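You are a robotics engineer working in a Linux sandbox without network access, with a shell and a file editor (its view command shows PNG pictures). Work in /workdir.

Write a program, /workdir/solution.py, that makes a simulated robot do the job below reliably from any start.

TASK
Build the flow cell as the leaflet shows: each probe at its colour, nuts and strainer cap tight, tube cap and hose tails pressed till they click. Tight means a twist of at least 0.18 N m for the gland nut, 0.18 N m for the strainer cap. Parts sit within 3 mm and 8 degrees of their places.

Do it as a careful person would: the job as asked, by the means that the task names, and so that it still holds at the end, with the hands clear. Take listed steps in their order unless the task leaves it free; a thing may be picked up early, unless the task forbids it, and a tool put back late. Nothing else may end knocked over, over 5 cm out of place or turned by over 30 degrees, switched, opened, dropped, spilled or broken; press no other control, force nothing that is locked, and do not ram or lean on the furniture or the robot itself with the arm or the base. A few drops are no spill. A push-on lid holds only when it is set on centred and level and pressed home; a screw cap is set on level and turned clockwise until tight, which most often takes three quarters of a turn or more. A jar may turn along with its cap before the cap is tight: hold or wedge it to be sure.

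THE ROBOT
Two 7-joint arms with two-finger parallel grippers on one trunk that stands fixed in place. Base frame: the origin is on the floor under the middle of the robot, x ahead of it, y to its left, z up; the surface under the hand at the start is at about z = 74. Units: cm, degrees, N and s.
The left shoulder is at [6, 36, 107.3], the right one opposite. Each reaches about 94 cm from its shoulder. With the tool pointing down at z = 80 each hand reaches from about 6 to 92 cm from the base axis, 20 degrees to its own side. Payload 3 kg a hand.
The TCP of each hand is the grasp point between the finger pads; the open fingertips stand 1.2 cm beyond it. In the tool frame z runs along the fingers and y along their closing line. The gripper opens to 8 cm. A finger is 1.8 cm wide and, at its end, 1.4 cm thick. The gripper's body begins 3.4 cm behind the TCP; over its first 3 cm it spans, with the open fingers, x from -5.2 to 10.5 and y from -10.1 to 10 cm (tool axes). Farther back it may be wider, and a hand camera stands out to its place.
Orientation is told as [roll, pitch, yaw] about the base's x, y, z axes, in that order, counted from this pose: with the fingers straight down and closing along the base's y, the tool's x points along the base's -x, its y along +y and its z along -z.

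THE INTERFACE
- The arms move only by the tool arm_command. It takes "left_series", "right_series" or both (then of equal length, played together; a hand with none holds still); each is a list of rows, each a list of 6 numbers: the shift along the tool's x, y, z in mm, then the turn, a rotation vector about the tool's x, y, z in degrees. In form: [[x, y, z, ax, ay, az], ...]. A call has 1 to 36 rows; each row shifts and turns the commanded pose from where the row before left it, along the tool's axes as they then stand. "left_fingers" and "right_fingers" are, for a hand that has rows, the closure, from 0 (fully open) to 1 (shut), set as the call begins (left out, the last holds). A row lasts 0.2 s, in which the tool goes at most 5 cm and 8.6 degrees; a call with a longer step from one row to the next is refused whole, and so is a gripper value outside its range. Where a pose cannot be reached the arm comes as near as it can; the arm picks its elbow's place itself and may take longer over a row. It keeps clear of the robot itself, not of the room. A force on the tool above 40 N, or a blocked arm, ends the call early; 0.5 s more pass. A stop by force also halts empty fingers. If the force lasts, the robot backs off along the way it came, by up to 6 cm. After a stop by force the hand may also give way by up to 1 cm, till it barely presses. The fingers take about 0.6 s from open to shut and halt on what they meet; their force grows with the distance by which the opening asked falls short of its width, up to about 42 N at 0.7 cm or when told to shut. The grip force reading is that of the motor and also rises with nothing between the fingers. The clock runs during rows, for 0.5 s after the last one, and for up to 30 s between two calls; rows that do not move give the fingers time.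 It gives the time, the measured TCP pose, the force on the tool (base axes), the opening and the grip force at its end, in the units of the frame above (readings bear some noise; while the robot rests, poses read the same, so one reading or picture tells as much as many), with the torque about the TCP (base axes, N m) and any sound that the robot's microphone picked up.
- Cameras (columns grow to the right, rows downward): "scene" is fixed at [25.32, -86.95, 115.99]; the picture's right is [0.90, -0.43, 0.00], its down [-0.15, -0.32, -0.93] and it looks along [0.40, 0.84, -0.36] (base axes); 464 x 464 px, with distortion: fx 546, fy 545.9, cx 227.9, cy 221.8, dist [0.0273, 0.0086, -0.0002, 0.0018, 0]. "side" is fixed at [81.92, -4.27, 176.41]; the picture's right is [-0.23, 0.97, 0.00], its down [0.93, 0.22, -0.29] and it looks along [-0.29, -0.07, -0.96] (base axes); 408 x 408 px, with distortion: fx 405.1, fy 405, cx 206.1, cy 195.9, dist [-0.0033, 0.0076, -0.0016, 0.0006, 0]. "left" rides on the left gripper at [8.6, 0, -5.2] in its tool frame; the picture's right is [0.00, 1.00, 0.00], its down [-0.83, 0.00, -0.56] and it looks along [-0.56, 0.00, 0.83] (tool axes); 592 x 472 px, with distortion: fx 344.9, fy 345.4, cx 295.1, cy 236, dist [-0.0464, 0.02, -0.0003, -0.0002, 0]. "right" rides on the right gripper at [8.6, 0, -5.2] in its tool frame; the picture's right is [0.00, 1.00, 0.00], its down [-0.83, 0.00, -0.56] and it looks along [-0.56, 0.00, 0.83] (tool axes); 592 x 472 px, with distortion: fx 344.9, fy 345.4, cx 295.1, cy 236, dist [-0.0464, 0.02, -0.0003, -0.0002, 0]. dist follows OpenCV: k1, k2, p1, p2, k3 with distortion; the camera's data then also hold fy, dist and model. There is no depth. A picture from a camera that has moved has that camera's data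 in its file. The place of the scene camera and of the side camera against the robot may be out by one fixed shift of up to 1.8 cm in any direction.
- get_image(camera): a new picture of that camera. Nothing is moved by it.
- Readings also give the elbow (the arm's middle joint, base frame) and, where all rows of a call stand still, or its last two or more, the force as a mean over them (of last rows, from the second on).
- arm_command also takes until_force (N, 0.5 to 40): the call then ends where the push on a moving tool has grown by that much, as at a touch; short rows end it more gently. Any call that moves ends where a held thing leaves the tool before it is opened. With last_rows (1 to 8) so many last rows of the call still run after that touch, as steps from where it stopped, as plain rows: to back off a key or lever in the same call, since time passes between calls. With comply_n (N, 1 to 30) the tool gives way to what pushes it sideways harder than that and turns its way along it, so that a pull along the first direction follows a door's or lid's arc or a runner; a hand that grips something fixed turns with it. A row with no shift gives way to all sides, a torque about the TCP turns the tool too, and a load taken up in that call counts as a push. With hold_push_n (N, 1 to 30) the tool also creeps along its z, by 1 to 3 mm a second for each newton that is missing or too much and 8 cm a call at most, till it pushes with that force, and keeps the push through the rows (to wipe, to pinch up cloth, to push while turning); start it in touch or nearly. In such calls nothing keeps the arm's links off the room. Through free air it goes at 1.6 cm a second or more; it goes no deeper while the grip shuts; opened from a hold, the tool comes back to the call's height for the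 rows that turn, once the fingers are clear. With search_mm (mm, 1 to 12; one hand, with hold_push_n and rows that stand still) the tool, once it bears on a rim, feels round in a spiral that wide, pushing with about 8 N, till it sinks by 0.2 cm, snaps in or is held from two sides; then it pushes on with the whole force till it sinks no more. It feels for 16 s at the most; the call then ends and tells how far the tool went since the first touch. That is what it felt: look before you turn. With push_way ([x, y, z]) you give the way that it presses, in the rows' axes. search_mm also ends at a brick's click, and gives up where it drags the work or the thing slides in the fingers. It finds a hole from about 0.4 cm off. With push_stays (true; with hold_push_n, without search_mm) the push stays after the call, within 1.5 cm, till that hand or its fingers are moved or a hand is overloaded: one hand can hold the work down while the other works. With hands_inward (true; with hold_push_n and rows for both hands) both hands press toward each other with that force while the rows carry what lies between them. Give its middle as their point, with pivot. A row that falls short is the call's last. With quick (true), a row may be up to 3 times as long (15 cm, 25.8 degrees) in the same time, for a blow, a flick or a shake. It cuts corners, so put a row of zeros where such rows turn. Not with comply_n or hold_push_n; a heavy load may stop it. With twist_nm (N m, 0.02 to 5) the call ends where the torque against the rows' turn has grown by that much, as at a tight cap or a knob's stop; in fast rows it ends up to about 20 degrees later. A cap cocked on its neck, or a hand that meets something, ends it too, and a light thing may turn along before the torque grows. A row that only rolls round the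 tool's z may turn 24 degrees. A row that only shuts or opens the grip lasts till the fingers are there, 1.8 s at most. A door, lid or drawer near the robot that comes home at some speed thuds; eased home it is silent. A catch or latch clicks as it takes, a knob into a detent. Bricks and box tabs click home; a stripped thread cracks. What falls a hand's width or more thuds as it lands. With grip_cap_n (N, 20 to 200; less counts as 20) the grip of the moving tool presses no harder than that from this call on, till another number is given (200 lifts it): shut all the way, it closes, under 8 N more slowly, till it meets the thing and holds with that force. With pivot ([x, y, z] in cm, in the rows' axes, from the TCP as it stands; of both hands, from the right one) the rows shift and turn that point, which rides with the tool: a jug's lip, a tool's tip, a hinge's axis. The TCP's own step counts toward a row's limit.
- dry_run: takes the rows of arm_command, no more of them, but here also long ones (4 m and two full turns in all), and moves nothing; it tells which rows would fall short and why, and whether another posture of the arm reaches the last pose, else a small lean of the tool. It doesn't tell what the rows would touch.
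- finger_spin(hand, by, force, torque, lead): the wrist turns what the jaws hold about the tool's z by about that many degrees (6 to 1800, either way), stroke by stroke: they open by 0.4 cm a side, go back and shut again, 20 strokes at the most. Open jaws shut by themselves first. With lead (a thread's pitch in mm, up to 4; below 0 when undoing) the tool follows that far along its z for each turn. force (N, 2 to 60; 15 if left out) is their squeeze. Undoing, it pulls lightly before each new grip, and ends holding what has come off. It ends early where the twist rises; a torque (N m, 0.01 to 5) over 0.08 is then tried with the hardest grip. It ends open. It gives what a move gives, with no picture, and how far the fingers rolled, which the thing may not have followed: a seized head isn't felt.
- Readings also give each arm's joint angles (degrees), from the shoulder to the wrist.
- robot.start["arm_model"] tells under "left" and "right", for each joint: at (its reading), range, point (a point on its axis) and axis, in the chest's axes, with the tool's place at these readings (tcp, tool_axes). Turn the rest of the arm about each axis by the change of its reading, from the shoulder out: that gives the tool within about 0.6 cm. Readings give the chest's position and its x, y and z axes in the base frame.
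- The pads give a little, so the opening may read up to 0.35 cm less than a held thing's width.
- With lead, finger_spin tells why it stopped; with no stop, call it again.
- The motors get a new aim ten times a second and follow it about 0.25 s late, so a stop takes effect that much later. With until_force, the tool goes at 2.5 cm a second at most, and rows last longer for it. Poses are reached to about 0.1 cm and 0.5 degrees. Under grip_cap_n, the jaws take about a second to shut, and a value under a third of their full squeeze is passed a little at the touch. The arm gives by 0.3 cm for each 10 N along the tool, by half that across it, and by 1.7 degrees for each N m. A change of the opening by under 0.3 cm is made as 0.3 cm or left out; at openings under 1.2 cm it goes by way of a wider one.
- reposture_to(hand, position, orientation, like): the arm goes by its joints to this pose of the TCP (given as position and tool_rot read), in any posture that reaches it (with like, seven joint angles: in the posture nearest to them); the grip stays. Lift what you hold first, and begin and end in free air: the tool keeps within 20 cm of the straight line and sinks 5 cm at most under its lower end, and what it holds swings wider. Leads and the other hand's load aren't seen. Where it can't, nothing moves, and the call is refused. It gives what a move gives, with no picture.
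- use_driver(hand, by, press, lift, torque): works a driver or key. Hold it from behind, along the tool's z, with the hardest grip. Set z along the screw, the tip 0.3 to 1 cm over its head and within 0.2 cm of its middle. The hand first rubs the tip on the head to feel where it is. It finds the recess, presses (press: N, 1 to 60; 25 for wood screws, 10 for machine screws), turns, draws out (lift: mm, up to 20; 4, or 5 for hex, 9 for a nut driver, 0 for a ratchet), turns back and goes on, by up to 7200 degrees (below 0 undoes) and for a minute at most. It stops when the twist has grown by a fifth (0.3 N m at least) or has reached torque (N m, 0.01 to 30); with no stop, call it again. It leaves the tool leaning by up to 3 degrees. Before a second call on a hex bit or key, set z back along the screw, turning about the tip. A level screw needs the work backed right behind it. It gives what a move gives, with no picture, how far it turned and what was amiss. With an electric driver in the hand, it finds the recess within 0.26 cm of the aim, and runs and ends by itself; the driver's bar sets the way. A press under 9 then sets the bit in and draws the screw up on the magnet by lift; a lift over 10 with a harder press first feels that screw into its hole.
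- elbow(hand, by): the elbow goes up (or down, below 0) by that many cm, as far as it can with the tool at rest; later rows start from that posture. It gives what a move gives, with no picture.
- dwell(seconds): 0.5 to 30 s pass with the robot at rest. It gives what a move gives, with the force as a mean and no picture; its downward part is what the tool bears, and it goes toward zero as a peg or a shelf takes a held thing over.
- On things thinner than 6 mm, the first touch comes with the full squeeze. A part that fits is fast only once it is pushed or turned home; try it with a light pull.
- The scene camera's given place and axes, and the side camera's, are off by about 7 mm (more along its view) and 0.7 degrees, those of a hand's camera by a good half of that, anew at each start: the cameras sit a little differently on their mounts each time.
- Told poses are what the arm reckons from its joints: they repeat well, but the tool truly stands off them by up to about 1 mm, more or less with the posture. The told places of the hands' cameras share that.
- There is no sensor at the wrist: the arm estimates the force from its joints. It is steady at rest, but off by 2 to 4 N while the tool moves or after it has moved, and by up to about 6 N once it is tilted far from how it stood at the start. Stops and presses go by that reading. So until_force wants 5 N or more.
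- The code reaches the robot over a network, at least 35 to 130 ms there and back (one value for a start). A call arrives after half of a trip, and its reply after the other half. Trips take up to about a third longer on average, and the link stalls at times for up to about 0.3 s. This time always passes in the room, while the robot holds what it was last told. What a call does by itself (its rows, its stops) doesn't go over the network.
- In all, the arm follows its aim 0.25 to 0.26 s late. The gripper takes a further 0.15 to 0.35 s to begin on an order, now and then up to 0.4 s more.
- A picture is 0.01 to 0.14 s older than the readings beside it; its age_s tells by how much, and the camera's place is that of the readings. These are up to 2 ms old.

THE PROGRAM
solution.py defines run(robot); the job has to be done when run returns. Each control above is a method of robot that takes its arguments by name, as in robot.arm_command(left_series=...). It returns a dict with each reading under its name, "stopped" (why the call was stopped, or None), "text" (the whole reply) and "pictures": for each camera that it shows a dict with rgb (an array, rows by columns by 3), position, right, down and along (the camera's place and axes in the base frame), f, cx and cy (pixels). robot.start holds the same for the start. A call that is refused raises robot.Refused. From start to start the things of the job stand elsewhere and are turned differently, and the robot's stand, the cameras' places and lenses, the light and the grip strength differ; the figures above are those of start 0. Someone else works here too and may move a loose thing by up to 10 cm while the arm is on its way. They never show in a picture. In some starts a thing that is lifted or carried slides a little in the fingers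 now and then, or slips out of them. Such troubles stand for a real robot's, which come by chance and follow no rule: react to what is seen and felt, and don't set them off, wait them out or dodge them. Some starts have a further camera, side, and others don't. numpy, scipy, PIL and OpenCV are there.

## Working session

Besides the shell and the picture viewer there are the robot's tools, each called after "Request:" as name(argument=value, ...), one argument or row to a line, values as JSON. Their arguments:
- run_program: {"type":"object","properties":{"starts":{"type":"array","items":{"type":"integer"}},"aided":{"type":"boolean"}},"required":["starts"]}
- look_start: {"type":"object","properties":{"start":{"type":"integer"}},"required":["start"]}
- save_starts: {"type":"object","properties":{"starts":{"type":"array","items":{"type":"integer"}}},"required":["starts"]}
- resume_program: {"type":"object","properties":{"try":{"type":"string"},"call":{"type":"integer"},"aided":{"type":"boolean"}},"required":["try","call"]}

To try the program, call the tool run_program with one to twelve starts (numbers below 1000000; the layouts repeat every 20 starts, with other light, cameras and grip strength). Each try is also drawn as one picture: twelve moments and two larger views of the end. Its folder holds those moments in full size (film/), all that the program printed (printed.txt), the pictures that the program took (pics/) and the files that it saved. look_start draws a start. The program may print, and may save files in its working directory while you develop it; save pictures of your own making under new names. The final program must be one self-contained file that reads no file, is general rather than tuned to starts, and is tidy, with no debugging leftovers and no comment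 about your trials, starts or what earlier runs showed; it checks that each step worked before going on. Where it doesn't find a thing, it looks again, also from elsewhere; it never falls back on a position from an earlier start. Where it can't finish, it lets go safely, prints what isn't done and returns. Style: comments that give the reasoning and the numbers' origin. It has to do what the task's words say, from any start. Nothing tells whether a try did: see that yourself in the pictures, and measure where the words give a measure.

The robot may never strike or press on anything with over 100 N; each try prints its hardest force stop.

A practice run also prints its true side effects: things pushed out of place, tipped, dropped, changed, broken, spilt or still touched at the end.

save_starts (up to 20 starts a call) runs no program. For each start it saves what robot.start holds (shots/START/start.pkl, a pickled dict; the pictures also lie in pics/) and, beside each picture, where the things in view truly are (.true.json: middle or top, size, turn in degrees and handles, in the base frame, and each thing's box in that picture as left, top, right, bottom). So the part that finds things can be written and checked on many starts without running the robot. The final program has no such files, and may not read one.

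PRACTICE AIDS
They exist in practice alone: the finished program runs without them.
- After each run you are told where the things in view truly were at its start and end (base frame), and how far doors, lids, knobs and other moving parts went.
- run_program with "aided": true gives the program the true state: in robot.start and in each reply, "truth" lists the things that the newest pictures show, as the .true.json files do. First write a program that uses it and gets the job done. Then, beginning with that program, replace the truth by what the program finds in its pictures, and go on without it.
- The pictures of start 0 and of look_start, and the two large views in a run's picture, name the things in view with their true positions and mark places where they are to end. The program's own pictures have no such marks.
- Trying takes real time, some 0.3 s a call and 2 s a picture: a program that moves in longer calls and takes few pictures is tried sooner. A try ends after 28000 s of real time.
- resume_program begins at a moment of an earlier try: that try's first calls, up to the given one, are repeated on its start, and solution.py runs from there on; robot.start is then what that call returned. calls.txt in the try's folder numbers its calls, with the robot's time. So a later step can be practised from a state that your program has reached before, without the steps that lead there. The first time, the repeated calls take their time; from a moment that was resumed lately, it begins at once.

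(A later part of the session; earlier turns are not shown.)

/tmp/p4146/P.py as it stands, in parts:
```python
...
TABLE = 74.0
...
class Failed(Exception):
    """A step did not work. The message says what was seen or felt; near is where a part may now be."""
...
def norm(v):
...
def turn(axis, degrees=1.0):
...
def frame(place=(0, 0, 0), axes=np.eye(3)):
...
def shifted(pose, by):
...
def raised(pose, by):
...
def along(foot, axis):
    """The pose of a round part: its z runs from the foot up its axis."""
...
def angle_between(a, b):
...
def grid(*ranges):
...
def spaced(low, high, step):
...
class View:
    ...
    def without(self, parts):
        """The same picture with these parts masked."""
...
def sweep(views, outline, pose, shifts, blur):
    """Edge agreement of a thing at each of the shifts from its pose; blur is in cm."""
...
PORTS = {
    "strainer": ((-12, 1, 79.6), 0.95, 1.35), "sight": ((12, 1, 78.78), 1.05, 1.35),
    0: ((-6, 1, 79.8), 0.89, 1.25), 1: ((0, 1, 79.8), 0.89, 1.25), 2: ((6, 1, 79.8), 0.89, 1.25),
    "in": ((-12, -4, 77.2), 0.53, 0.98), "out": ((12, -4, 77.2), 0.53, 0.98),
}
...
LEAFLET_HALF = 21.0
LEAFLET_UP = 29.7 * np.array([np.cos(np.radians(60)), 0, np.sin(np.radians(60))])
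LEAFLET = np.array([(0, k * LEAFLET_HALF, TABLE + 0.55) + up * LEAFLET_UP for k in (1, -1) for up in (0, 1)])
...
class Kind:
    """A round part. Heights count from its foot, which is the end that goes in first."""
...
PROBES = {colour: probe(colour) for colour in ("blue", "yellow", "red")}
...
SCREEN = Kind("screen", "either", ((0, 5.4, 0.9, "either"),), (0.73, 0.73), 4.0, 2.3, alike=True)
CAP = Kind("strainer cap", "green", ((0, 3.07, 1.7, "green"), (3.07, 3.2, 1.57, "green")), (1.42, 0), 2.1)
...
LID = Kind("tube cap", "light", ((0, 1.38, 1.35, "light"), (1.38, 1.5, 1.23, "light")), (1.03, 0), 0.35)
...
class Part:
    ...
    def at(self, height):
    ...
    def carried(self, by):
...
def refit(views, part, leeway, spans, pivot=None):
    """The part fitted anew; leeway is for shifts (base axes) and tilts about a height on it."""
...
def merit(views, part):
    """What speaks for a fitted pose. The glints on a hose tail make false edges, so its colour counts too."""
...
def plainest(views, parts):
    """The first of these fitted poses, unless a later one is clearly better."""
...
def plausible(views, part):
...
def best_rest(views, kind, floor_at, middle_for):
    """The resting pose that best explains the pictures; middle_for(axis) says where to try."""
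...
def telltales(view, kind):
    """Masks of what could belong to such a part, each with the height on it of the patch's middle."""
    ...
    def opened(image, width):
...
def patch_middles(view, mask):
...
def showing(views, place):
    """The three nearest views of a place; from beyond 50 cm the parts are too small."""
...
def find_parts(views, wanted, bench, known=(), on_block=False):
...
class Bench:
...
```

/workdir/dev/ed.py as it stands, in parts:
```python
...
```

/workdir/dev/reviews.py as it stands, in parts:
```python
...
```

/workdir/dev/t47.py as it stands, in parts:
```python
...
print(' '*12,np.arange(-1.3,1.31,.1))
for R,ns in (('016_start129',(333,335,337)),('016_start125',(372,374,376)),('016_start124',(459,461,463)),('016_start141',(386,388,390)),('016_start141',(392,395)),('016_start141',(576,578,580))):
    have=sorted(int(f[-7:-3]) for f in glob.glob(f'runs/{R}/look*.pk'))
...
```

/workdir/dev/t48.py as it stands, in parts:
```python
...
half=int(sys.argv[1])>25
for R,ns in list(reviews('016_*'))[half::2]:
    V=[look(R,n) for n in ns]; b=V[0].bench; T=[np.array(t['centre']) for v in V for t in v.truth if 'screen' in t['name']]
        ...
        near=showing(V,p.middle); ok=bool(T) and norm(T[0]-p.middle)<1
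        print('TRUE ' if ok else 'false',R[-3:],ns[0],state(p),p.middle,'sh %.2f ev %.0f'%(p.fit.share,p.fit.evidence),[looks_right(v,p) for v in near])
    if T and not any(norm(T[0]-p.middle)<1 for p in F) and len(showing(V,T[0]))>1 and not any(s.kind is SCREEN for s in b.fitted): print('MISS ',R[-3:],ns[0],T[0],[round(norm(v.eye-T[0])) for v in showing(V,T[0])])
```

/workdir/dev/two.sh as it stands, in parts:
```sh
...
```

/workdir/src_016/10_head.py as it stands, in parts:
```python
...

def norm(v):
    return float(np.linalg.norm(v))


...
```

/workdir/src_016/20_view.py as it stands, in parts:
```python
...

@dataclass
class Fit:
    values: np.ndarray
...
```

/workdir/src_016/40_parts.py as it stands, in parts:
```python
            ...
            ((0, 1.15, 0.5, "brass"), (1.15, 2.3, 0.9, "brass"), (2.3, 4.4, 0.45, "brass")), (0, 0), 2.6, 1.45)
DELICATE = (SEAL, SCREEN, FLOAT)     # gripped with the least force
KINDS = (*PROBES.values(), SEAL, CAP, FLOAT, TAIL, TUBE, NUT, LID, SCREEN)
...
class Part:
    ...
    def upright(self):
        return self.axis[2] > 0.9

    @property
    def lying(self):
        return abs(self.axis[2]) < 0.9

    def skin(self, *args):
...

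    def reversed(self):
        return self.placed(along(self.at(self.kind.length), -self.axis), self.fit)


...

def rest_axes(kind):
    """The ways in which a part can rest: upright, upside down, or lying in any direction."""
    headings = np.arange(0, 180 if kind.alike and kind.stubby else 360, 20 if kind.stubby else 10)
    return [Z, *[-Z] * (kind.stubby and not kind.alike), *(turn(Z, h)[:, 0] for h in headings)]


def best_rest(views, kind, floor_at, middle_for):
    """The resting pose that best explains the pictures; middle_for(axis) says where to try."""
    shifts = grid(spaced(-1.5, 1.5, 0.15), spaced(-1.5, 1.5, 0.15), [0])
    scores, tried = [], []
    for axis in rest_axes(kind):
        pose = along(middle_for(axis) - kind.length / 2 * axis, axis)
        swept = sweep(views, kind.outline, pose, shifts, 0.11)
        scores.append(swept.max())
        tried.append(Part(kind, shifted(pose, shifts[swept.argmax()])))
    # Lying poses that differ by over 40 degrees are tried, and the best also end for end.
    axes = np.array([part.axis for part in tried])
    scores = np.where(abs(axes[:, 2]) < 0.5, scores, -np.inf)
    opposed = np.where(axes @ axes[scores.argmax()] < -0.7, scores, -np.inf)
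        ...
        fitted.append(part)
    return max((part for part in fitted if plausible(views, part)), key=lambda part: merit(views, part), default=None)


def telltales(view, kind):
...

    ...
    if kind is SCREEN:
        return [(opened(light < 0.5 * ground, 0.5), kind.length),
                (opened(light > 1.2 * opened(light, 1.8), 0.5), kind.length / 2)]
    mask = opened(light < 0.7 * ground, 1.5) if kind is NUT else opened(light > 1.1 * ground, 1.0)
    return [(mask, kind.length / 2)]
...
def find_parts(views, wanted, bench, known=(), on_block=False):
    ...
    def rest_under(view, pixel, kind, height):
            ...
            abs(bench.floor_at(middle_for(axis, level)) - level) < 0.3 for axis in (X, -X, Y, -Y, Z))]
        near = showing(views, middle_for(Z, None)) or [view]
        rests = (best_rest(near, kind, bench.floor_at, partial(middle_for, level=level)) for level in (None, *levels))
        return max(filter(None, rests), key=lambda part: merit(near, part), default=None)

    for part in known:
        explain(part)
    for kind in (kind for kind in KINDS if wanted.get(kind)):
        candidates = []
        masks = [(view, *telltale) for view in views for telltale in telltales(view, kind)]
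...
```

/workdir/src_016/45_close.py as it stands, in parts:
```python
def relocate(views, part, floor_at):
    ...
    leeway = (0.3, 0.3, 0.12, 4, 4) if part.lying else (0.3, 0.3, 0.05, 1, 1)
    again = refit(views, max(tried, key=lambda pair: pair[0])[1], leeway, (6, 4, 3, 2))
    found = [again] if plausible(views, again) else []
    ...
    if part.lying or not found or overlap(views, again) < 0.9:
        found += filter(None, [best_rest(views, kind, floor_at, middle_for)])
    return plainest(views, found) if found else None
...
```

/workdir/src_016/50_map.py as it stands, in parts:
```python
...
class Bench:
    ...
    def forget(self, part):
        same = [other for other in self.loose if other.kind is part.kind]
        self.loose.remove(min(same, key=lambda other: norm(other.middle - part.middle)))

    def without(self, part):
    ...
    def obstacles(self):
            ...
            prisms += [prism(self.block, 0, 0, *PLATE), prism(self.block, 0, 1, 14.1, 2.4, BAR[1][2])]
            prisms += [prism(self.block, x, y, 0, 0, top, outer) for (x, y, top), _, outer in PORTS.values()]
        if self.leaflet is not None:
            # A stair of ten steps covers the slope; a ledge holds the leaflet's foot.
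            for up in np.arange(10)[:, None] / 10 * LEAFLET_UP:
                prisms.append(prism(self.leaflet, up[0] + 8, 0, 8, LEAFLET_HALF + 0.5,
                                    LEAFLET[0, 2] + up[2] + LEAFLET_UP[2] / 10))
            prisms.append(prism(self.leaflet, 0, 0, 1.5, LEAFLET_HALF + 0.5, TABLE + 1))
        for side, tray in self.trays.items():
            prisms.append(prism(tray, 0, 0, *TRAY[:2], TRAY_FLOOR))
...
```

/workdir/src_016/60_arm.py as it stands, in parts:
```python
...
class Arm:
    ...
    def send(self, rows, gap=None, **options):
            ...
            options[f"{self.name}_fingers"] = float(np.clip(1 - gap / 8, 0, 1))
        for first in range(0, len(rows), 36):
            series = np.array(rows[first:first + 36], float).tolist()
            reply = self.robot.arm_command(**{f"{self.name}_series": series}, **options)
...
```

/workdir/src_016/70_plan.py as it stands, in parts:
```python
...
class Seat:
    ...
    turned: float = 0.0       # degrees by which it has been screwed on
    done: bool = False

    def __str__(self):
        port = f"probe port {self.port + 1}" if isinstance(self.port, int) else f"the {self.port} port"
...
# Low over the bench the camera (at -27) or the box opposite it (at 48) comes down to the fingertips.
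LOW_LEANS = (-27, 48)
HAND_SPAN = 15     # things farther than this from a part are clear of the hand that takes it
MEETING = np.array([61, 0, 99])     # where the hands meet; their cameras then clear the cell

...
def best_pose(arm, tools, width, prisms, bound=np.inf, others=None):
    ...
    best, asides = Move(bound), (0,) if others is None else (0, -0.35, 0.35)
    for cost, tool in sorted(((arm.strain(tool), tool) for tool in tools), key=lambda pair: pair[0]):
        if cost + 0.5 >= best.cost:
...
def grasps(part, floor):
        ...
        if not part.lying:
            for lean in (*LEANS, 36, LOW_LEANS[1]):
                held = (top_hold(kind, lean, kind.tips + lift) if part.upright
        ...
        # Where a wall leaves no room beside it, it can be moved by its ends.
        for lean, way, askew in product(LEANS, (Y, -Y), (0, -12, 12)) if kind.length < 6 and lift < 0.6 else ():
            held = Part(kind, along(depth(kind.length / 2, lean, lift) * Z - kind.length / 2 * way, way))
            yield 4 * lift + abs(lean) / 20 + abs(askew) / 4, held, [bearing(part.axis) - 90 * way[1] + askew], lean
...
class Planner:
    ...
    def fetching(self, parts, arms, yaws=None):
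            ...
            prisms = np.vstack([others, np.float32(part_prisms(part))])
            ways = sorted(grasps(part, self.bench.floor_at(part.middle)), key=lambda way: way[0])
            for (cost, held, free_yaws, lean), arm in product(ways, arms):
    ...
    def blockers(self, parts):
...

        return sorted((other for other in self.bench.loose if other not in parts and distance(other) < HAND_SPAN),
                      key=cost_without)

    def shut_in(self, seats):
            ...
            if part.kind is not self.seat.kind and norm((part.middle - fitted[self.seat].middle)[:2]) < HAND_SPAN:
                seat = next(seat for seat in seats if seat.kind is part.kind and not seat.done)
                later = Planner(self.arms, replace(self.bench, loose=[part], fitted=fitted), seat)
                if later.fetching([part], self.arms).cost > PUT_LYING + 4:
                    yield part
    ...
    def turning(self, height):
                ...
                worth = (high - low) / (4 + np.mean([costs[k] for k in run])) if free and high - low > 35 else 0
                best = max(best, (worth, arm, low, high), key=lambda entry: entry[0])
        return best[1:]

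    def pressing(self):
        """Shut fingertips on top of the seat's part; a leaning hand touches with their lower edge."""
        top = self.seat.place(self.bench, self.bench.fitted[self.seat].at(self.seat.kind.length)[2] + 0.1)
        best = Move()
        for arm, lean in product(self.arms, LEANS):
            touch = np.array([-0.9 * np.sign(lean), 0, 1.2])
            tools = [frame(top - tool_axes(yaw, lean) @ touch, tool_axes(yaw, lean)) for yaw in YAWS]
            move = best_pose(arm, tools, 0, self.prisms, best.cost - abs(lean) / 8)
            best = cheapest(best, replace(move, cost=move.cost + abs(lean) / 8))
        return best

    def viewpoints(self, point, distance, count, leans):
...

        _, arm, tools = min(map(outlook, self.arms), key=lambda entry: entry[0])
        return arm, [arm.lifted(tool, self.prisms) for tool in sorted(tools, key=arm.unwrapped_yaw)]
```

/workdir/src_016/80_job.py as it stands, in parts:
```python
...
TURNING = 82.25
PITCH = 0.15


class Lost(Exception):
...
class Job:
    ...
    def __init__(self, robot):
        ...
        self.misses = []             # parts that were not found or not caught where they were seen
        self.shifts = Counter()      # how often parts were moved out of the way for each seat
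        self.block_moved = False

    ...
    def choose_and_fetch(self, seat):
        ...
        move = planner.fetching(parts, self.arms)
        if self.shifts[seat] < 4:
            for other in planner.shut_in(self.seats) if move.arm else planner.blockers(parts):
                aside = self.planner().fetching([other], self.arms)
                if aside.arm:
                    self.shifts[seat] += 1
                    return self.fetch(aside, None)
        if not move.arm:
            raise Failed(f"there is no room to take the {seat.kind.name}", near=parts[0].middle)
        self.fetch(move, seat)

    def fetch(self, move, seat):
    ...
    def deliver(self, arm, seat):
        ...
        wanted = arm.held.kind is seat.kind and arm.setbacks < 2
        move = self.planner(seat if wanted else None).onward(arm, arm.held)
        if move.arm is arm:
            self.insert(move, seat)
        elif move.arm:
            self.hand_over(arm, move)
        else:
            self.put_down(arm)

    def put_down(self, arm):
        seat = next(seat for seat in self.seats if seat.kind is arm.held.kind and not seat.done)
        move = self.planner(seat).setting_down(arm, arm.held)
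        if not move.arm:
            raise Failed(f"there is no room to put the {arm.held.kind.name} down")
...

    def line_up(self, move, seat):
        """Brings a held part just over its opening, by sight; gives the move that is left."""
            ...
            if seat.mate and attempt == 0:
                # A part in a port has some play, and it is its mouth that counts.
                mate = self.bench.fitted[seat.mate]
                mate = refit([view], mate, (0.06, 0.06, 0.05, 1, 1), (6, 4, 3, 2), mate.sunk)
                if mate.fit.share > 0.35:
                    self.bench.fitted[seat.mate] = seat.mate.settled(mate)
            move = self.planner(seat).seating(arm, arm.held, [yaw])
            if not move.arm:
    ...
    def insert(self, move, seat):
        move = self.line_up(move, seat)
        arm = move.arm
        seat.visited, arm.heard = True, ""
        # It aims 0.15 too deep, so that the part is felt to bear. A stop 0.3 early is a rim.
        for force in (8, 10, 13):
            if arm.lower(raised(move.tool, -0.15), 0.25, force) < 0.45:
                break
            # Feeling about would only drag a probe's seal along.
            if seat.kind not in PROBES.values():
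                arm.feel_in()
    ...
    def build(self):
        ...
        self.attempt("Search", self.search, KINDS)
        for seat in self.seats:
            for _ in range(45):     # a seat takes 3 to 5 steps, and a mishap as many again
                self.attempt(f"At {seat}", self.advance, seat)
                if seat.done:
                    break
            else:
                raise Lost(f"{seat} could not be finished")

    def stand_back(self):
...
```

```bash
cd /workdir && cat > /tmp/e1.py <<'EOF'
import sys; sys.path.insert(0,'dev')
from ed import sub
# ---- map
sub(50,'''            prisms += [prism(self.block, x, y, 0, 0, top, outer) for (x, y, top), _, outer in PORTS.values()]
''','''            prisms += [prism(self.block, x, y, 0, 0, top, outer) for (x, y, top), _, outer in PORTS.values()]
            for x in (-12, 12):     # a hose socket has a pedestal, and a duct to the bar
                prisms += [prism(self.block, x, -4, 1.35, 1.35, 76), prism(self.block, x, -2.2, 1, 0.8, 77.2)]
''')
sub(50,'''            # A stair of ten steps covers the slope; a ledge holds the leaflet's foot.
            for up in np.arange(10)[:, None] / 10 * LEAFLET_UP:
                prisms.append(prism(self.leaflet, up[0] + 8, 0, 8, LEAFLET_HALF + 0.5,
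                                    LEAFLET[0, 2] + up[2] + LEAFLET_UP[2] / 10))
            prisms.append(prism(self.leaflet, 0, 0, 1.5, LEAFLET_HALF + 0.5, TABLE + 1))
''','''            # A stair covers the slope; its steps are finer at the foot, where parts may roll.
            stair = np.linspace(0, 1, 13)[:, None] ** 1.5 * LEAFLET_UP
            for low, high in zip(stair, stair[1:]):
                prisms.append(prism(self.leaflet, low[0] + 8, 0, 8.1, LEAFLET_HALF + 0.5, LEAFLET[0, 2] + high[2]))
''')
# ---- plan
sub(70,'''    done: bool = False

    def __str__''','''    detours: int = 0          # parts moved or looked at again for its sake
    done: bool = False

    def __str__''')
sub(70,'''                seat = next(seat for seat in seats if seat.kind is part.kind and not seat.done)
                later = Planner(self.arms, replace(self.bench, loose=[part], fitted=fitted), seat)
''','''                later = Planner(self.arms, replace(self.bench, loose=[part], fitted=fitted), seat_for(part, seats))
''')
sub(70,'''@dataclass
class Move:''','''def seat_for(part, seats):
    return next((seat for seat in seats if seat.kind is part.kind and not seat.done), None)


@dataclass
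class Move:''')
sub(70,'''    def pressing(self):
        """Shut fingertips on top of the seat's part; a leaning hand touches with their lower edge."""
        top = self.seat.place(self.bench, self.bench.fitted[self.seat].at(self.seat.kind.length)[2] + 0.1)
        best = Move()
        for arm, lean in product(self.arms, LEANS):
            touch = np.array([-0.9 * np.sign(lean), 0, 1.2])
            tools = [frame(top - tool_axes(yaw, lean) @ touch, tool_axes(yaw, lean)) for yaw in YAWS]
            move = best_pose(arm, tools, 0, self.prisms, best.cost - abs(lean) / 8)
            best = cheapest(best, replace(move, cost=move.cost + abs(lean) / 8))
        return best
''','''    def touching(self, point, leans, prisms):
        """Shut fingertips on a point; a leaning hand touches with their lower edge."""
        best = Move()
        for arm, lean in product(self.arms, leans):
            touch = np.array([-0.9 * np.sign(lean), 0, 1.2])
            tools = [frame(point - tool_axes(yaw, lean) @ touch, tool_axes(yaw, lean)) for yaw in YAWS]
            move = best_pose(arm, tools, 0, prisms, best.cost - abs(lean) / 8)
            best = cheapest(best, replace(move, cost=move.cost + abs(lean) / 8))
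        return best

    def pressing(self):
        top = self.bench.fitted[self.seat].at(self.seat.kind.length)[2]
        return self.touching(self.seat.place(self.bench, top + 0.1), LEANS, self.prisms)

    def dragging(self, part):
        """Where the fingertips bear on a part that lies too close to a wall, and the stroke that frees it."""
        others, skin = self.bench.without(part).obstacles(), part.skin()
        walls = others[others[:, -1] > skin[:, 2].min() + 0.3]

        def openness(stroke):
            return sum(np.minimum(distances(skin + share * stroke, walls).min(1), 3).mean() for share in (0.3, 0.6, 1))

        for stroke in sorted((3 * turn(Z, yaw)[:, 0] for yaw in YAWS), key=openness, reverse=True)[:6:2]:
            # Bearing on its far half, the fingertips push it as well as rub it.
            point = np.append((part.middle - 0.15 * part.kind.radius * stroke)[:2], skin[:, 2].max())
            swept = np.vstack([others - np.pad(share * stroke[:2], (0, 6)) for share in (0, 0.5, 1)])
            move = self.touching(point, (*LEANS, 36, LOW_LEANS[1]), swept + 0.2 * np.eye(8)[-1])
            if move.arm:
                return replace(move, part=part.carried(frame(stroke)))
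        return Move()
''')
sub(70,'''        for lean, way, askew in product(LEANS, (Y, -Y), (0, -12, 12)) if kind.length < 6 and lift < 0.6 else ():
''','''        for lean, way, askew in product(ALL_LEANS, (Y, -Y), (0, -12, 12)) if kind.length < 6 and lift < 0.6 else ():
''')
sub(70,'''            for lean in (*LEANS, 36, LOW_LEANS[1]):''','''            for lean in ALL_LEANS:''')
sub(70,'''self.touching(point, (*LEANS, 36, LOW_LEANS[1]), swept''','''self.touching(point, ALL_LEANS, swept''')
sub(70,'''LOW_LEANS = (-27, 48)
''','''LOW_LEANS = (-27, 48)
ALL_LEANS = (*LEANS, 36, 48)
''')
# ---- job
sub(80,'''        self.shifts = Counter()      # how often parts were moved out of the way for each seat
''','')
sub(80,'''        if self.shifts[seat] < 4:
            for other in planner.shut_in(self.seats) if move.arm else planner.blockers(parts):
                aside = self.planner().fetching([other], self.arms)
                if aside.arm:
                    self.shifts[seat] += 1
                    return self.fetch(aside, None)
        if not move.arm:
            raise Failed(f"there is no room to take the {seat.kind.name}", near=parts[0].middle)
        self.fetch(move, seat)
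''','''        if seat.detours < DETOURS:
            for other in planner.shut_in(self.seats) if move.arm else planner.blockers(parts):
                aside = self.planner().fetching([other], self.arms)
                if aside.arm:
                    seat.detours += 1
                    return self.fetch(aside, None)
        if move.arm:
            return self.fetch(move, seat)
        move = cheapest(*map(planner.dragging, parts))
        if not move.arm:
            raise Failed(f"there is no room to take the {seat.kind.name}", near=parts[0].middle)
        self.drag(move)

    def drag(self, move):
        """Draws a part away from a wall with the shut fingertips; where it ends up has to be seen."""
        arm, stroke = move.arm, move.part.middle - self.bench.forget(move.part).middle
        self.doubts.append(move.part.middle)
        self.reach(arm, raised(move.tool, 1.5), gap=0, grip_cap_n=20)
        arm.lower(raised(move.tool, -0.5), 0.2, 6)
        arm.lower(shifted(arm.aim, stroke - 0.15 * Z), 0.5, 18)     # 0.15 deeper keeps up some 5 N
        arm.go(raised(arm.aim, 3), step=1.5)
''')
sub(50,'''        self.loose.remove(min(same, key=lambda other: norm(other.middle - part.middle)))
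''','''        nearest = min(same, key=lambda other: norm(other.middle - part.middle))
        self.loose.remove(nearest)
        return nearest
''')
sub(80,'''PITCH = 0.15
''','''PITCH = 0.15
DETOURS = 5     # for one seat; this keeps a wrong belief from holding up the job for ever
''')
sub(80,'''        move = self.planner(seat if wanted else None).onward(arm, arm.held)
        if move.arm is arm:
''','''        move = self.planner(seat if wanted else None).onward(arm, arm.held)
        if move.arm is arm and not arm.held.fit and seat.detours < DETOURS:
            print(f"At {seat}: it is not seen to hang in the fingers as it should, so it is taken anew")
            seat.detours += 1
            self.put_down(arm)
        elif move.arm is arm:
''')
sub(80,'''        seat = next(seat for seat in self.seats if seat.kind is arm.held.kind and not seat.done)
        move = self.planner(seat).setting_down(arm, arm.held)
''','''        move = self.planner(seat_for(arm.held, self.seats)).setting_down(arm, arm.held)
''')
sub(80,'''                # A part in a port has some play, and it is its mouth that counts.
                mate = self.bench.fitted[seat.mate]
                mate = refit([view], mate, (0.06, 0.06, 0.05, 1, 1), (6, 4, 3, 2), mate.sunk)
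                if mate.fit.share > 0.35:
                    self.bench.fitted[seat.mate] = seat.mate.settled(mate)
''','''                self.check_mate(view, seat)
''')
sub(80,'''    def line_up(self, move, seat):''','''    def check_mate(self, view, seat):
        """Measures the part that the seat's own goes on: it has some play, or may have been knocked out."""
        fitted = self.bench.fitted
        mate = refit([view], fitted[seat.mate], (0.06, 0.06, 0.05, 1, 1), (6, 4, 3, 2), seat.mate.sunk)
        if mate.fit.share > 0.35:
            fitted[seat.mate] = seat.mate.settled(mate)
        elif mate.fit.share < 0.28 and seat.detours < DETOURS:
            seat.detours += 2
            for other in self.seats:
                if seat.mate in (other, other.mate) and fitted.pop(other, None):
                    other.done, other.visited = False, True
            raise Failed(f"the {mate.kind.name} is no longer to be seen in its place")

    def line_up(self, move, seat):''')
sub(80,'''        move = self.line_up(move, seat)
        arm = move.arm
        seat.visited, arm.heard = True, ""
''','''        arm = move.arm
        try:
            move = self.line_up(move, seat)
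        finally:
            # A part that slips out just over its seat may fall straight in.
            seat.visited = not arm.held and norm((arm.aim - move.tool)[:2, 3]) < 3
        seat.visited, arm.heard = True, ""
''')
sub(80,'''        for seat in self.seats:
            for _ in range(45):     # a seat takes 3 to 5 steps, and a mishap as many again
                self.attempt(f"At {seat}", self.advance, seat)
                if seat.done:
                    break
            else:
                raise Lost(f"{seat} could not be finished")
''','''        steps = Counter()
        while seat := next((seat for seat in self.seats if not seat.done), None):
            steps[seat] += 1
            if steps[seat] > 45:     # a seat takes 3 to 5 steps, and a mishap as many again
                raise Lost(f"{seat} could not be finished")
            self.attempt(f"At {seat}", self.advance, seat)
''')
sub(70,'''        return sorted((other for other in self.bench.loose if other not in parts and distance(other) < HAND_SPAN),
                      key=cost_without)
''','''        if not Planner(self.arms, replace(self.bench, loose=parts), None).fetching(parts, self.arms).arm:
            return []
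        return sorted((other for other in self.bench.loose if other not in parts and distance(other) < HAND_SPAN),
                      key=cost_without)
''')
EOF
python3 /tmp/e1.py && cat src/*.py | awk 'length>120' ; cat /tmp/a.txt /tmp/b.txt | wc -l
```

```text
0
```

```bash
cd /workdir && ps aux | grep t48 | head -3; cat /tmp/a.txt /tmp/b.txt | wc -l; python3 - <<'EOF'
import sys; sys.path.insert(0,'/workdir/dev')
from reviews import *
print(len(list(reviews('016_*'))))
EOF
free -m
```

```text
agent     4145  0.0  0.1   5260  4216 ?        S    11:37   0:00 /bin/bash dev/two.sh dev/t48.py
0
193
               total        used        free      shared  buff/cache   available
Mem:            3984         657        3017          13         548        3327
Swap:              0           0           0
```

```bash
cd /workdir && pkill -f dev/t48.py; sleep 1; python3 - <<'EOF'
import re
s=open('/workdir/dev/t48.py').read()
s=s.replace("for R,ns in list(reviews('016_*'))[half::2]:","A=list(reviews('016_*'))\nA=[(R,ns) for R,ns in A if any(R.endswith(r) and a<=ns[0]<=b for r,a,b in (('129',330,436),('125',370,460),('124',457,465),('141',384,392),('141',574,580)))]\nfor R,ns in A[half::2]:")
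s=s.replace("for v in near])","for v in near],'%.0fs'%(time.time()-t0),flush=True)")
open('/workdir/dev/t48.py','w').write(s)
EOF
time timeout 560 dev/two.sh dev/t48.py > /tmp/o.txt; cat /tmp/a.txt /tmp/b.txt | sort | cut -c1-110 | awk '{c[$1$4]++; if(c[$1$4]<=22)print} END{for(k in c)print k,c[k]}'
```

```text
MISS  125 372 [ 48.2 -13.   79.2] [23, 24, 24]
MISS  125 384 [ 48.2 -13.   79.2] [23, 23, 25]
MISS  125 390 [ 48.2 -13.   79.2] [23, 24, 27]
MISS  125 396 [ 48.2 -13.   79.2] [24, 29, 30]
MISS  125 402 [ 48.2 -13.   79.2] [22, 24, 26]
MISS  125 415 [ 48.2 -13.   79.2] [23, 24, 24]
MISS  125 428 [ 48.2 -13.   79.2] [23, 24, 24]
TRUE  124 459 L [61.09 -8.57 76.36] sh 0.61 ev 21 [True, True, True] 104s
false 124 459 L [67.82 10.21 74.86] sh 0.59 ev 12 [False, True] 104s
false 124 459 U [ 58.29 -30.19  77.2 ] sh 0.48 ev 4 [True] 104s
false 125 372 L [ 45.82 -12.36  79.39] sh 0.43 ev 3 [True, False, True] 105s
false 125 372 L [46.03 -8.71 79.09] sh 0.45 ev 5 [False, True, True] 105s
false 125 372 L [69.89 -0.07 76.28] sh 0.43 ev 2 [True] 105s
false 125 372 L [71.16 -1.28 76.54] sh 0.46 ev 5 [] 105s
false 125 372 U [63.41  2.72 81.17] sh 0.42 ev 1 [True] 105s
false 125 396 L [55.11 -6.92 79.2 ] sh 0.44 ev 3 [True, False] 105s
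false 125 402 L [ 48.12 -13.44  78.03] sh 0.42 ev 2 [True, True, False] 113s
false 125 415 L [ 47.58 -12.19  79.41] sh 0.46 ev 6 [False, True, True] 86s
false 125 415 L [66.39 -4.37 76.34] sh 0.49 ev 2 [True] 86s
false 125 428 L [45.98 -8.63 79.41] sh 0.44 ev 4 [False, True, True] 100s
false 125 428 U [63.85  3.03 81.16] sh 0.49 ev 4 [True] 100s
false 125 445 L [64.57 -4.07 76.35] sh 0.48 ev 4 [True] 103s
false 129 333 L [52.46 -3.27 78.1 ] sh 0.43 ev 2 [True, False] 72s
false 129 333 L [59.67 21.08 74.72] sh 0.45 ev 3 [] 72s
false 129 333 L [60.23  8.61 79.4 ] sh 0.44 ev 2 [True] 72s
false 129 333 L [67.   20.14 74.86] sh 0.61 ev 6 [] 72s
false 129 333 L [67.64 23.33 74.89] sh 0.43 ev 1 [] 72s
falseL 16
MISS[ 7
TRUEL 1
falseU 3
real	9m20.008s
user	0m0.003s
sys	0m0.005s
```

```bash
cd /workdir && cat > dev/t49.py <<'EOF'
from replay import *
ims=[];L=[]
for R,n in (('129',333),('129',337),('125',374),('124',461),('141',388),('141',580)):
    v=look('016_start'+R,n); (m1,_),(m2,_)=telltales(v,SCREEN); area=v.bench.open_area(v,True)
    im=draw(v,[],1,1.4,mask=False); im[(m1*area)>0]=(255,0,0); im[(m2*area)>0]=(0,0,255); ims.append(im); L.append(f'{R}:{n} {len(patch_middles(v,m1*area))} {len(patch_middles(v,m2*area))}')
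sheet(ims,'a',3,L)
EOF
python3 dev/t49.py
```

```text
(no output)
```

View /workdir/v/a.png

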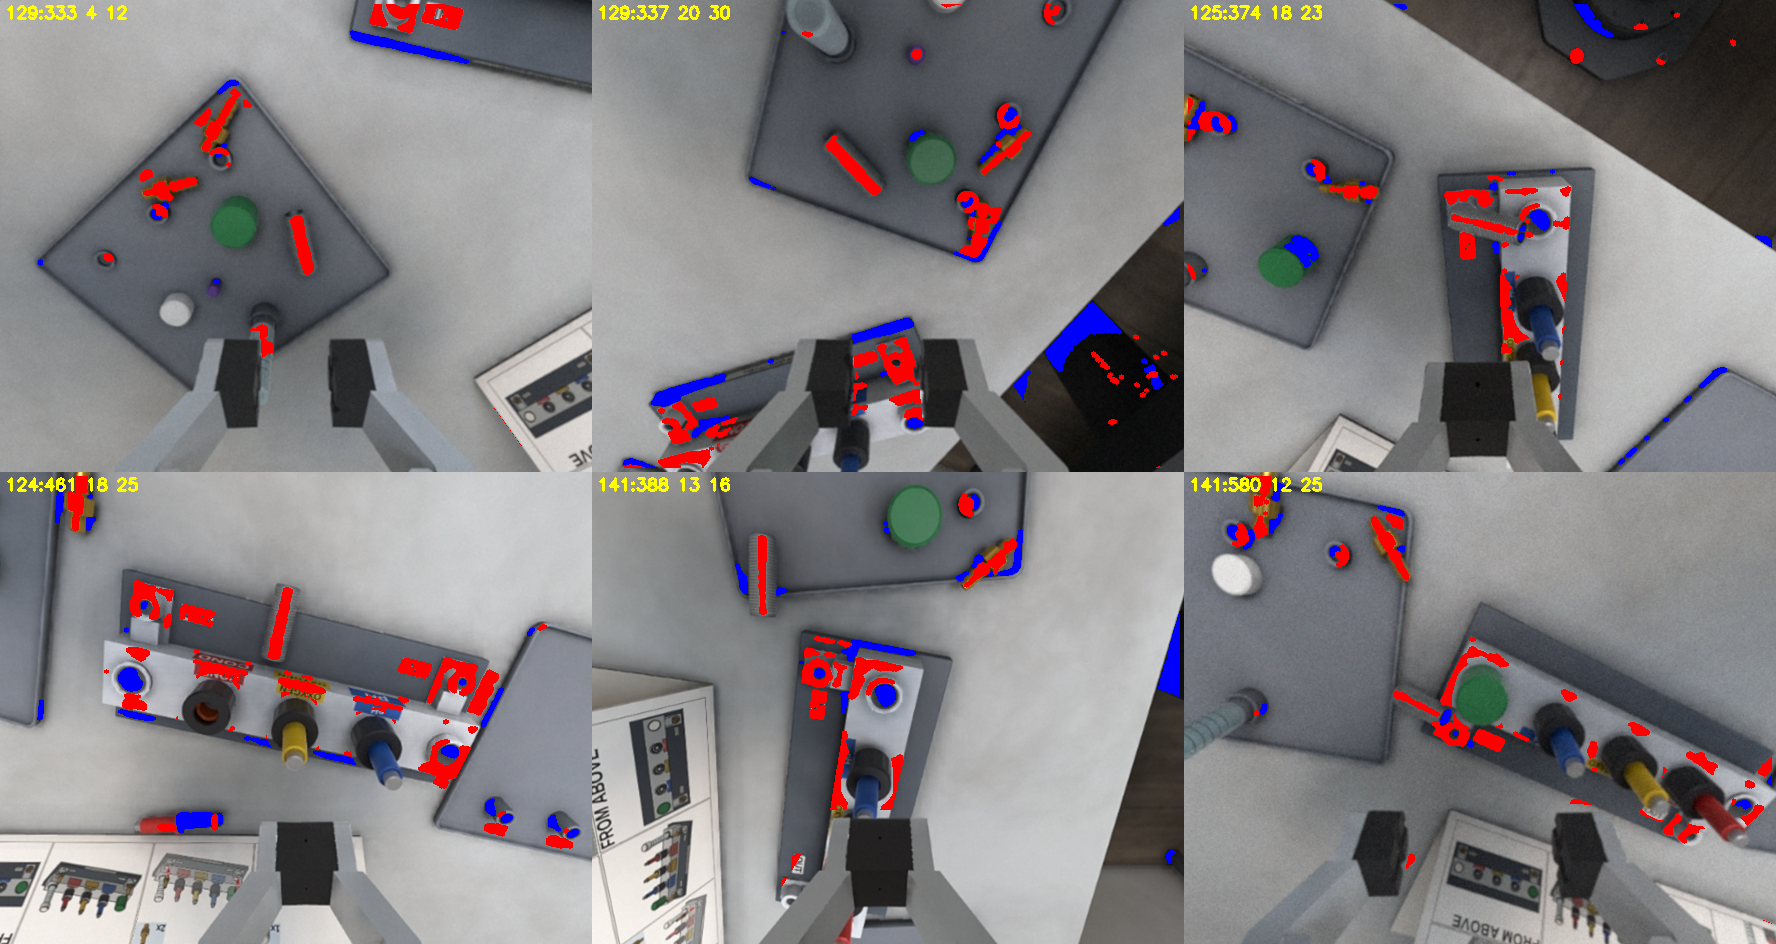

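```bash
cd /workdir && cat > /tmp/e2.py <<'EOF'
import sys; sys.path.insert(0,'dev')
from ed import sub
sub(40,'''DELICATE = (''','''# A lying screen's own edges are faint; what shows is a bright ridge that fades toward them.
RIDGE = Kind("ridge", "light", ((0, 5.4, 0.55, "light"),), (0, 0), 0)
DELICATE = (''')
sub(40,'''        return self.axis[2] > 0.9
''','''        return self.axis[2] > 0.97
''')
sub(40,'''        return abs(self.axis[2]) < 0.9
''','''        """Or leaning by over 14 degrees."""
        return abs(self.axis[2]) < 0.97
''')
sub(40,'''    def reversed(self):
''','''    def turned(self, axes):
        return self.carried(frame(self.middle, axes) @ frame(-self.middle))

    def reversed(self):
''')
sub(40,'''def rest_axes(kind):''','''def best_shift(views, part, shifts, blur):
    """The best edge agreement of a loose part at any of these shifts, and the part there."""
    scores = sum(sweep(views, kind.outline, part.pose, shifts, blur)
                 for kind in [part.kind] + [RIDGE] * int(part.kind is SCREEN and part.lying))
    return scores.max(), part.carried(frame(shifts[scores.argmax()]))


def propped(views, part):
    """The part tilted and shifted step by step, for as long as its edges then agree better."""
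    shifts, step, score = grid(*[spaced(-0.6, 0.6, 0.2)] * 3), min(15, 70 / part.kind.length), -np.inf
    for _ in range(8):
        ways = (0 * Z, *(way * part.pose[:3, k] for k in (0, 1) for way in (step, -step)))
        better, nudged = max((best_shift(views, part.turned(turn(way)), shifts, 0.2) for way in ways), key=first)
        if better <= score:
            break
        score, part = better, nudged
    return refit(views, part, (0.3, 0.3, 0.3, 9, 9), (5, 3, 2))


def rest_axes(kind):''')
sub(40,'''def best_rest(views, kind, floor_at, middle_for):
    """The resting pose that best explains the pictures; middle_for(axis) says where to try."""
    shifts = grid(spaced(-1.5, 1.5, 0.15), spaced(-1.5, 1.5, 0.15), [0])
    scores, tried = [], []
    for axis in rest_axes(kind):
        pose = along(middle_for(axis) - kind.length / 2 * axis, axis)
        swept = sweep(views, kind.outline, pose, shifts, 0.11)
        scores.append(swept.max())
        tried.append(Part(kind, shifted(pose, shifts[swept.argmax()])))
    # Lying poses that differ by over 40 degrees are tried, and the best also end for end.
    axes = np.array([part.axis for part in tried])
    scores''','''def best_rest(views, kind, floor_at, middle_for, axes):
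    """The resting pose that best explains the pictures; middle_for(axis) says where to try."""
    shifts = grid(spaced(-1.5, 1.5, 0.15), spaced(-1.5, 1.5, 0.15), [0])
    scores, tried = zip(*(best_shift(views, Part(kind, along(middle_for(axis) - kind.length / 2 * axis, axis)),
                                     shifts, 0.11) for axis in axes))
    # Lying poses that differ by over 40 degrees are tried, and the best also end for end.
    scores''')
sub(40,'''    return max((part for part in fitted if plausible(views, part)), key=lambda part: merit(views, part), default=None)
''','''    fitted.sort(key=partial(merit, views), reverse=True)
    found = [part for part in fitted if plausible(views, part)][:1]
    # A poor match may mean that it leans on something; it takes two pictures to tell that.
    if len(views) > 1 and len(axes) > 1 and not (found and found[0].fit.share > 0.6):
        leaning = (propped(views, part) for part in fitted[:3] if part.fit.share > 0.2)
        found += [part for part in leaning if part.fit.share > 0.5 and plausible(views, part)
                  and TABLE - 0.3 < part.skin()[:, 2].min() < max(map(floor_at, part.skin()[::9])) + 1.5]
    return plainest(views, found) if found else None
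''')
sub(40,'''    return [Z, *[-Z] * (kind.stubby and not kind.alike), *(turn(Z, h)[:, 0] for h in headings)]''',
'''    return np.array([Z, *[-Z] * (kind.stubby and not kind.alike), *(turn(Z, h)[:, 0] for h in headings)])''')
sub(40,'''        return [(opened(light < 0.5 * ground, 0.5), kind.length),
                (opened(light > 1.2 * opened(light, 1.8), 0.5), kind.length / 2)]
''','''        ridges, half = np.uint8(opened(light > 1.2 * opened(light, 1.8), 0.4)), int(1.7 * scale)
        offsets = grid(*[range(-half, half + 1)] * 2).reshape(2 * half + 1, -1, 2)
        lines = [np.uint8((abs(offsets @ turn(Z, heading)[0, :2]) < 0.6) & (np.linalg.norm(offsets, axis=2) <= half))
                 for heading in range(0, 180, 8)]
        straight_ridges = np.max([cv2.morphologyEx(ridges, cv2.MORPH_OPEN, line) for line in lines], axis=0)
        return [(opened(light < 0.5 * ground, 0.5), kind.length), (straight_ridges, kind.length / 2)]
''')
sub(40,'''        near = showing(views, middle_for(Z, None)) or [view]
        rests = (best_rest(near, kind, bench.floor_at, partial(middle_for, level=level)) for level in (None, *levels))
''','''        near = showing(views, middle_for(Z, None)) or [view]
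        # Much else looks like a screen in a single picture; and only an upright one shows its bore.
        if kind is SCREEN and len(near) < 2:
            return None
        axes = rest_axes(kind)[:1 if height == kind.length else None]
        rests = (best_rest(near, kind, bench.floor_at, partial(middle_for, level=level), axes)
                 for level in (None, *levels))
''')
sub(40,'''    tried = []
    for heading in (0, -10, 10, -20, 20) if part.lying else (0,):
        turned = part.carried(frame(part.middle, turn(Z, heading)) @ frame(-part.middle))
        scores = sweep(views, part.outline, turned.pose, shifts, 0.08)
        tried.append((scores.max(), turned.carried(frame(shifts[scores.argmax()]))))
''','''    tried = [best_shift(views, part.turned(turn(Z, heading)), shifts, 0.08)
             for heading in ((0, -10, 10, -20, 20) if part.lying else (0,))]
''')
sub(40,'''max(tried, key=lambda pair: pair[0])[1]''','''max(tried, key=first)[1]''')
sub(40,'''[best_rest(views, kind, floor_at, middle_for)]''','''[best_rest(views, kind, floor_at, middle_for, rest_axes(kind))]''')
sub(10,'''def norm(v):''','''def first(entry):
    return entry[0]


def norm(v):''')
sub(70,'''for tool in tools), key=lambda pair: pair[0]):''','''for tool in tools), key=first):''')
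sub(70,'''key=lambda way: way[0])''','''key=first)''')
sub(70,'''(worth, arm, low, high), key=lambda entry: entry[0])''','''(worth, arm, low, high), key=first)''')
sub(70,'''self.arms), key=lambda entry: entry[0])''','''self.arms), key=first)''')
EOF
python3 /tmp/e2.py; grep -n "first" src/*.py | grep -v "key=first\|#\|\"\"\"" ; sed -i 's/        for first in range(0, len(rows), 36):/        for start in range(0, len(rows), 36):/; s/rows\[first:first + 36\]/rows[start:start + 36]/' src/60_arm.py; cat src/*.py | awk 'length>120'
cat > dev/t50.py <<'EOF'
from replay import *
C=[('141',(442,444,446),CAP),('141',(452,454,456),CAP),('141',(460,462,464),CAP),('141',(466,469),CAP),('152',(367,369,371),CAP),('129',(701,703,705),LID),('125',(372,374,376),SCREEN),('141',(576,578,580),SCREEN),('129',(333,335,337),SCREEN),('141',(386,388,390),SCREEN),('124',(459,461,463),SCREEN),('140',(254,256,258),PROBES['blue'])]
for r,ns,kind in C[int(sys.argv[1])>25::2]:
    R='016_start'+r; have=sorted(int(f[-7:-3]) for f in glob.glob(f'runs/{R}/look*.pk'))
    V=[look(R,min(have,key=lambda h:abs(h-n))) for n in ns]; b=V[0].bench; t=[t for v in V for t in v.truth if NAMES.get(t['name']) is kind][0]
    known=[p for p in b.loose if p.kind is not kind]; t0=time.time(); F=[]
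    for ob in (False,True): F+=find_parts(V,{kind:3},b,known+F,ob)
    print(r,ns[0],kind.name,t['centre'],t['tilt'],'%.0fs'%(time.time()-t0),[(p.middle,round(angle_between(p.axis,Z)),'%.2f %.0f'%(p.fit.share,p.fit.evidence)) for p in F],flush=True)
EOF
time timeout 560 dev/two.sh dev/t50.py | sed 's/array//g'
```

```text
src/30_bench.py:74:    is off by millimetres, which is up to 25 pixels at the pads: hence the wide first rounds.
src/40_parts.py:42:            sides = [own[self.first_drum(eye, points + k * 0.03 * normals)] for k in (1, -1)]
src/40_parts.py:52:    def first_drum(self, eye, points):
src/60_arm.py:169:        for first in range(0, len(rows), 36):
src/60_arm.py:170:            series = np.array(rows[first:first + 36], float).tolist()
Traceback (most recent call last):
  File "/workdir/dev/t50.py", line 7, in <module>
    for ob in (False,True): F+=find_parts(V,{kind:3},b,known+F,ob)
                               ~~~~~~~~~~^^^^^^^^^^^^^^^^^^^^^^^^^
  File "/tmp/p4585/P.py", line 912, in find_parts
    if part := rest_under(view, fresh[0], kind, height):
               ~~~~~~~~~~^^^^^^^^^^^^^^^^^^^^^^^^^^^^^^
  File "/tmp/p4585/P.py", line 896, in rest_under
    return max(filter(None, rests), key=lambda part: merit(near, part), default=None)
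  File "/tmp/p4585/P.py", line 894, in <genexpr>
    rests = (best_rest(near, kind, bench.floor_at, partial(middle_for, level=level), axes)
             ~~~~~~~~~^^^^^^^^^^^^^^^^^^^^^^^^^^^^^^^^^^^^^^^^^^^^^^^^^^^^^^^^^^^^^^^^^^^^
  File "/tmp/p4585/P.py", line 824, in best_rest
    found += [part for part in leaning if part.fit.share > 0.5 and plausible(views, part)
                               ^^^^^^^
  File "/tmp/p4585/P.py", line 823, in <genexpr>
    leaning = (propped(views, part) for part in fitted[:3] if part.fit.share > 0.2)
               ~~~~~~~^^^^^^^^^^^^^
  File "/tmp/p4585/P.py", line 789, in propped
    better, nudged = max((best_shift(views, part.turned(turn(way)), shifts, 0.2) for way in ways), key=first)
                                                                                                       ^^^^^
NameError: name 'first' is not defined. Did you mean: 'list'?
Traceback (most recent call last):
  File "/workdir/dev/t50.py", line 7, in <module>
    for ob in (False,True): F+=find_parts(V,{kind:3},b,known+F,ob)
                               ~~~~~~~~~~^^^^^^^^^^^^^^^^^^^^^^^^^
  File "/tmp/p4586/P.py", line 912, in find_parts
    if part := rest_under(view, fresh[0], kind, height):
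               ~~~~~~~~~~^^^^^^^^^^^^^^^^^^^^^^^^^^^^^^
  File "/tmp/p4586/P.py", line 896, in rest_under
    return max(filter(None, rests), key=lambda part: merit(near, part), default=None)
  File "/tmp/p4586/P.py", line 894, in <genexpr>
    rests = (best_rest(near, kind, bench.floor_at, partial(middle_for, level=level), axes)
             ~~~~~~~~~^^^^^^^^^^^^^^^^^^^^^^^^^^^^^^^^^^^^^^^^^^^^^^^^^^^^^^^^^^^^^^^^^^^^
  File "/tmp/p4586/P.py", line 824, in best_rest
    found += [part for part in leaning if part.fit.share > 0.5 and plausible(views, part)
                               ^^^^^^^
  File "/tmp/p4586/P.py", line 823, in <genexpr>
    leaning = (propped(views, part) for part in fitted[:3] if part.fit.share > 0.2)
               ~~~~~~~^^^^^^^^^^^^^
  File "/tmp/p4586/P.py", line 789, in propped
    better, nudged = max((best_shift(views, part.turned(turn(way)), shifts, 0.2) for way in ways), key=first)
                                                                                                       ^^^^^
NameError: name 'first' is not defined. Did you mean: 'list'?Traceback (most recent call last):
  File "/tmp/e2.py", line 88, in <module>
    sub(40,'''    tried = []
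    ~~~^^^^^^^^^^^^^^^^^^^^^
        for heading in (0, -10, 10, -20, 20) if part.lying else (0,):
        ^^^^^^^^^^^^^^^^^^^^^^^^^^^^^^^^^^^^^^^^^^^^^^^^^^^^^^^^^^^^^
    ...<4 lines>...
                 for heading in ((0, -10, 10, -20, 20) if part.lying else (0,))]
                 ^^^^^^^^^^^^^^^^^^^^^^^^^^^^^^^^^^^^^^^^^^^^^^^^^^^^^^^^^^^^^^^
    ''')
    ^^^^
  File "/workdir/dev/ed.py", line 3, in sub
    s=open(f).read(); assert s.count(a)==1,(f,s.count(a),a); open(f,'w').write(s.replace(a,b))
                             ^^^^^^^^^^^^^
AssertionError: ('/workdir/src/40_parts.py', 0, '    tried = []\n    for heading in (0, -10, 10, -20, 20) if part.lying else (0,):\n        turned = part.carried(frame(part.middle, turn(Z, heading)) @ frame(-part.middle))\n        scores = sweep(views, part.outline, turned.pose, shifts, 0.08)\n        tried.append((scores.max(), turned.carried(frame(shifts[scores.argmax()]))))\n')

real	0m1.537s
user	0m2.562s
sys	0m0.174s
```

```bash
cd /workdir && grep -n "def relocate" -A 22 src/4*.py | head -30; ls src; cat dev/ed.py
```

```text
src/45_close.py:1:def relocate(views, part, floor_at):
src/45_close.py-2-    """A loose part measured from close by, or None if it is no longer there."""
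src/45_close.py-3-    kind, shifts = part.kind, grid(spaced(-1.2, 1.2, 0.1), spaced(-1.2, 1.2, 0.1), [0])
src/45_close.py-4-    tried = []
src/45_close.py-5-    for heading in (0, -10, 10, -20, 20) if part.lying else (0,):
src/45_close.py-6-        turned = part.carried(frame(part.middle, turn(Z, heading)) @ frame(-part.middle))
src/45_close.py-7-        scores = sweep(views, part.outline, turned.pose, shifts, 0.08)
src/45_close.py-8-        tried.append((scores.max(), turned.carried(frame(shifts[scores.argmax()]))))
src/45_close.py-9-    leeway = (0.3, 0.3, 0.12, 4, 4) if part.lying else (0.3, 0.3, 0.05, 1, 1)
src/45_close.py-10-    again = refit(views, max(tried, key=lambda pair: pair[0])[1], leeway, (6, 4, 3, 2))
src/45_close.py-11-    found = [again] if plausible(views, again) else []
src/45_close.py-12-
src/45_close.py-13-    def middle_for(axis):
src/45_close.py-14-        return np.append(part.middle[:2], floor_at(part.middle) + (kind.length / 2 if axis[2] else kind.radius))
src/45_close.py-15-
src/45_close.py-16-    # From afar, the way in which a part lies may have been mistaken.
src/45_close.py-17-    if part.lying or not found or overlap(views, again) < 0.9:
src/45_close.py-18-        found += filter(None, [best_rest(views, kind, floor_at, middle_for)])
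src/45_close.py-19-    return plainest(views, found) if found else None
src/45_close.py-20-
src/45_close.py-21-
src/45_close.py-22-def refit_held(view, held):
src/45_close.py-23-    """A part measured in the fingers, in the tool frame; as it was, if the picture does not show it well.
10_head.py
20_view.py
30_bench.py
40_parts.py
45_close.py
50_map.py
60_arm.py
70_plan.py
80_job.py
def sub(f,a,b):
    f='/workdir/src/'+[x for x in __import__('os').listdir('/workdir/src') if x.startswith(str(f))][0]
    s=open(f).read(); assert s.count(a)==1,(f,s.count(a),a); open(f,'w').write(s.replace(a,b))
```

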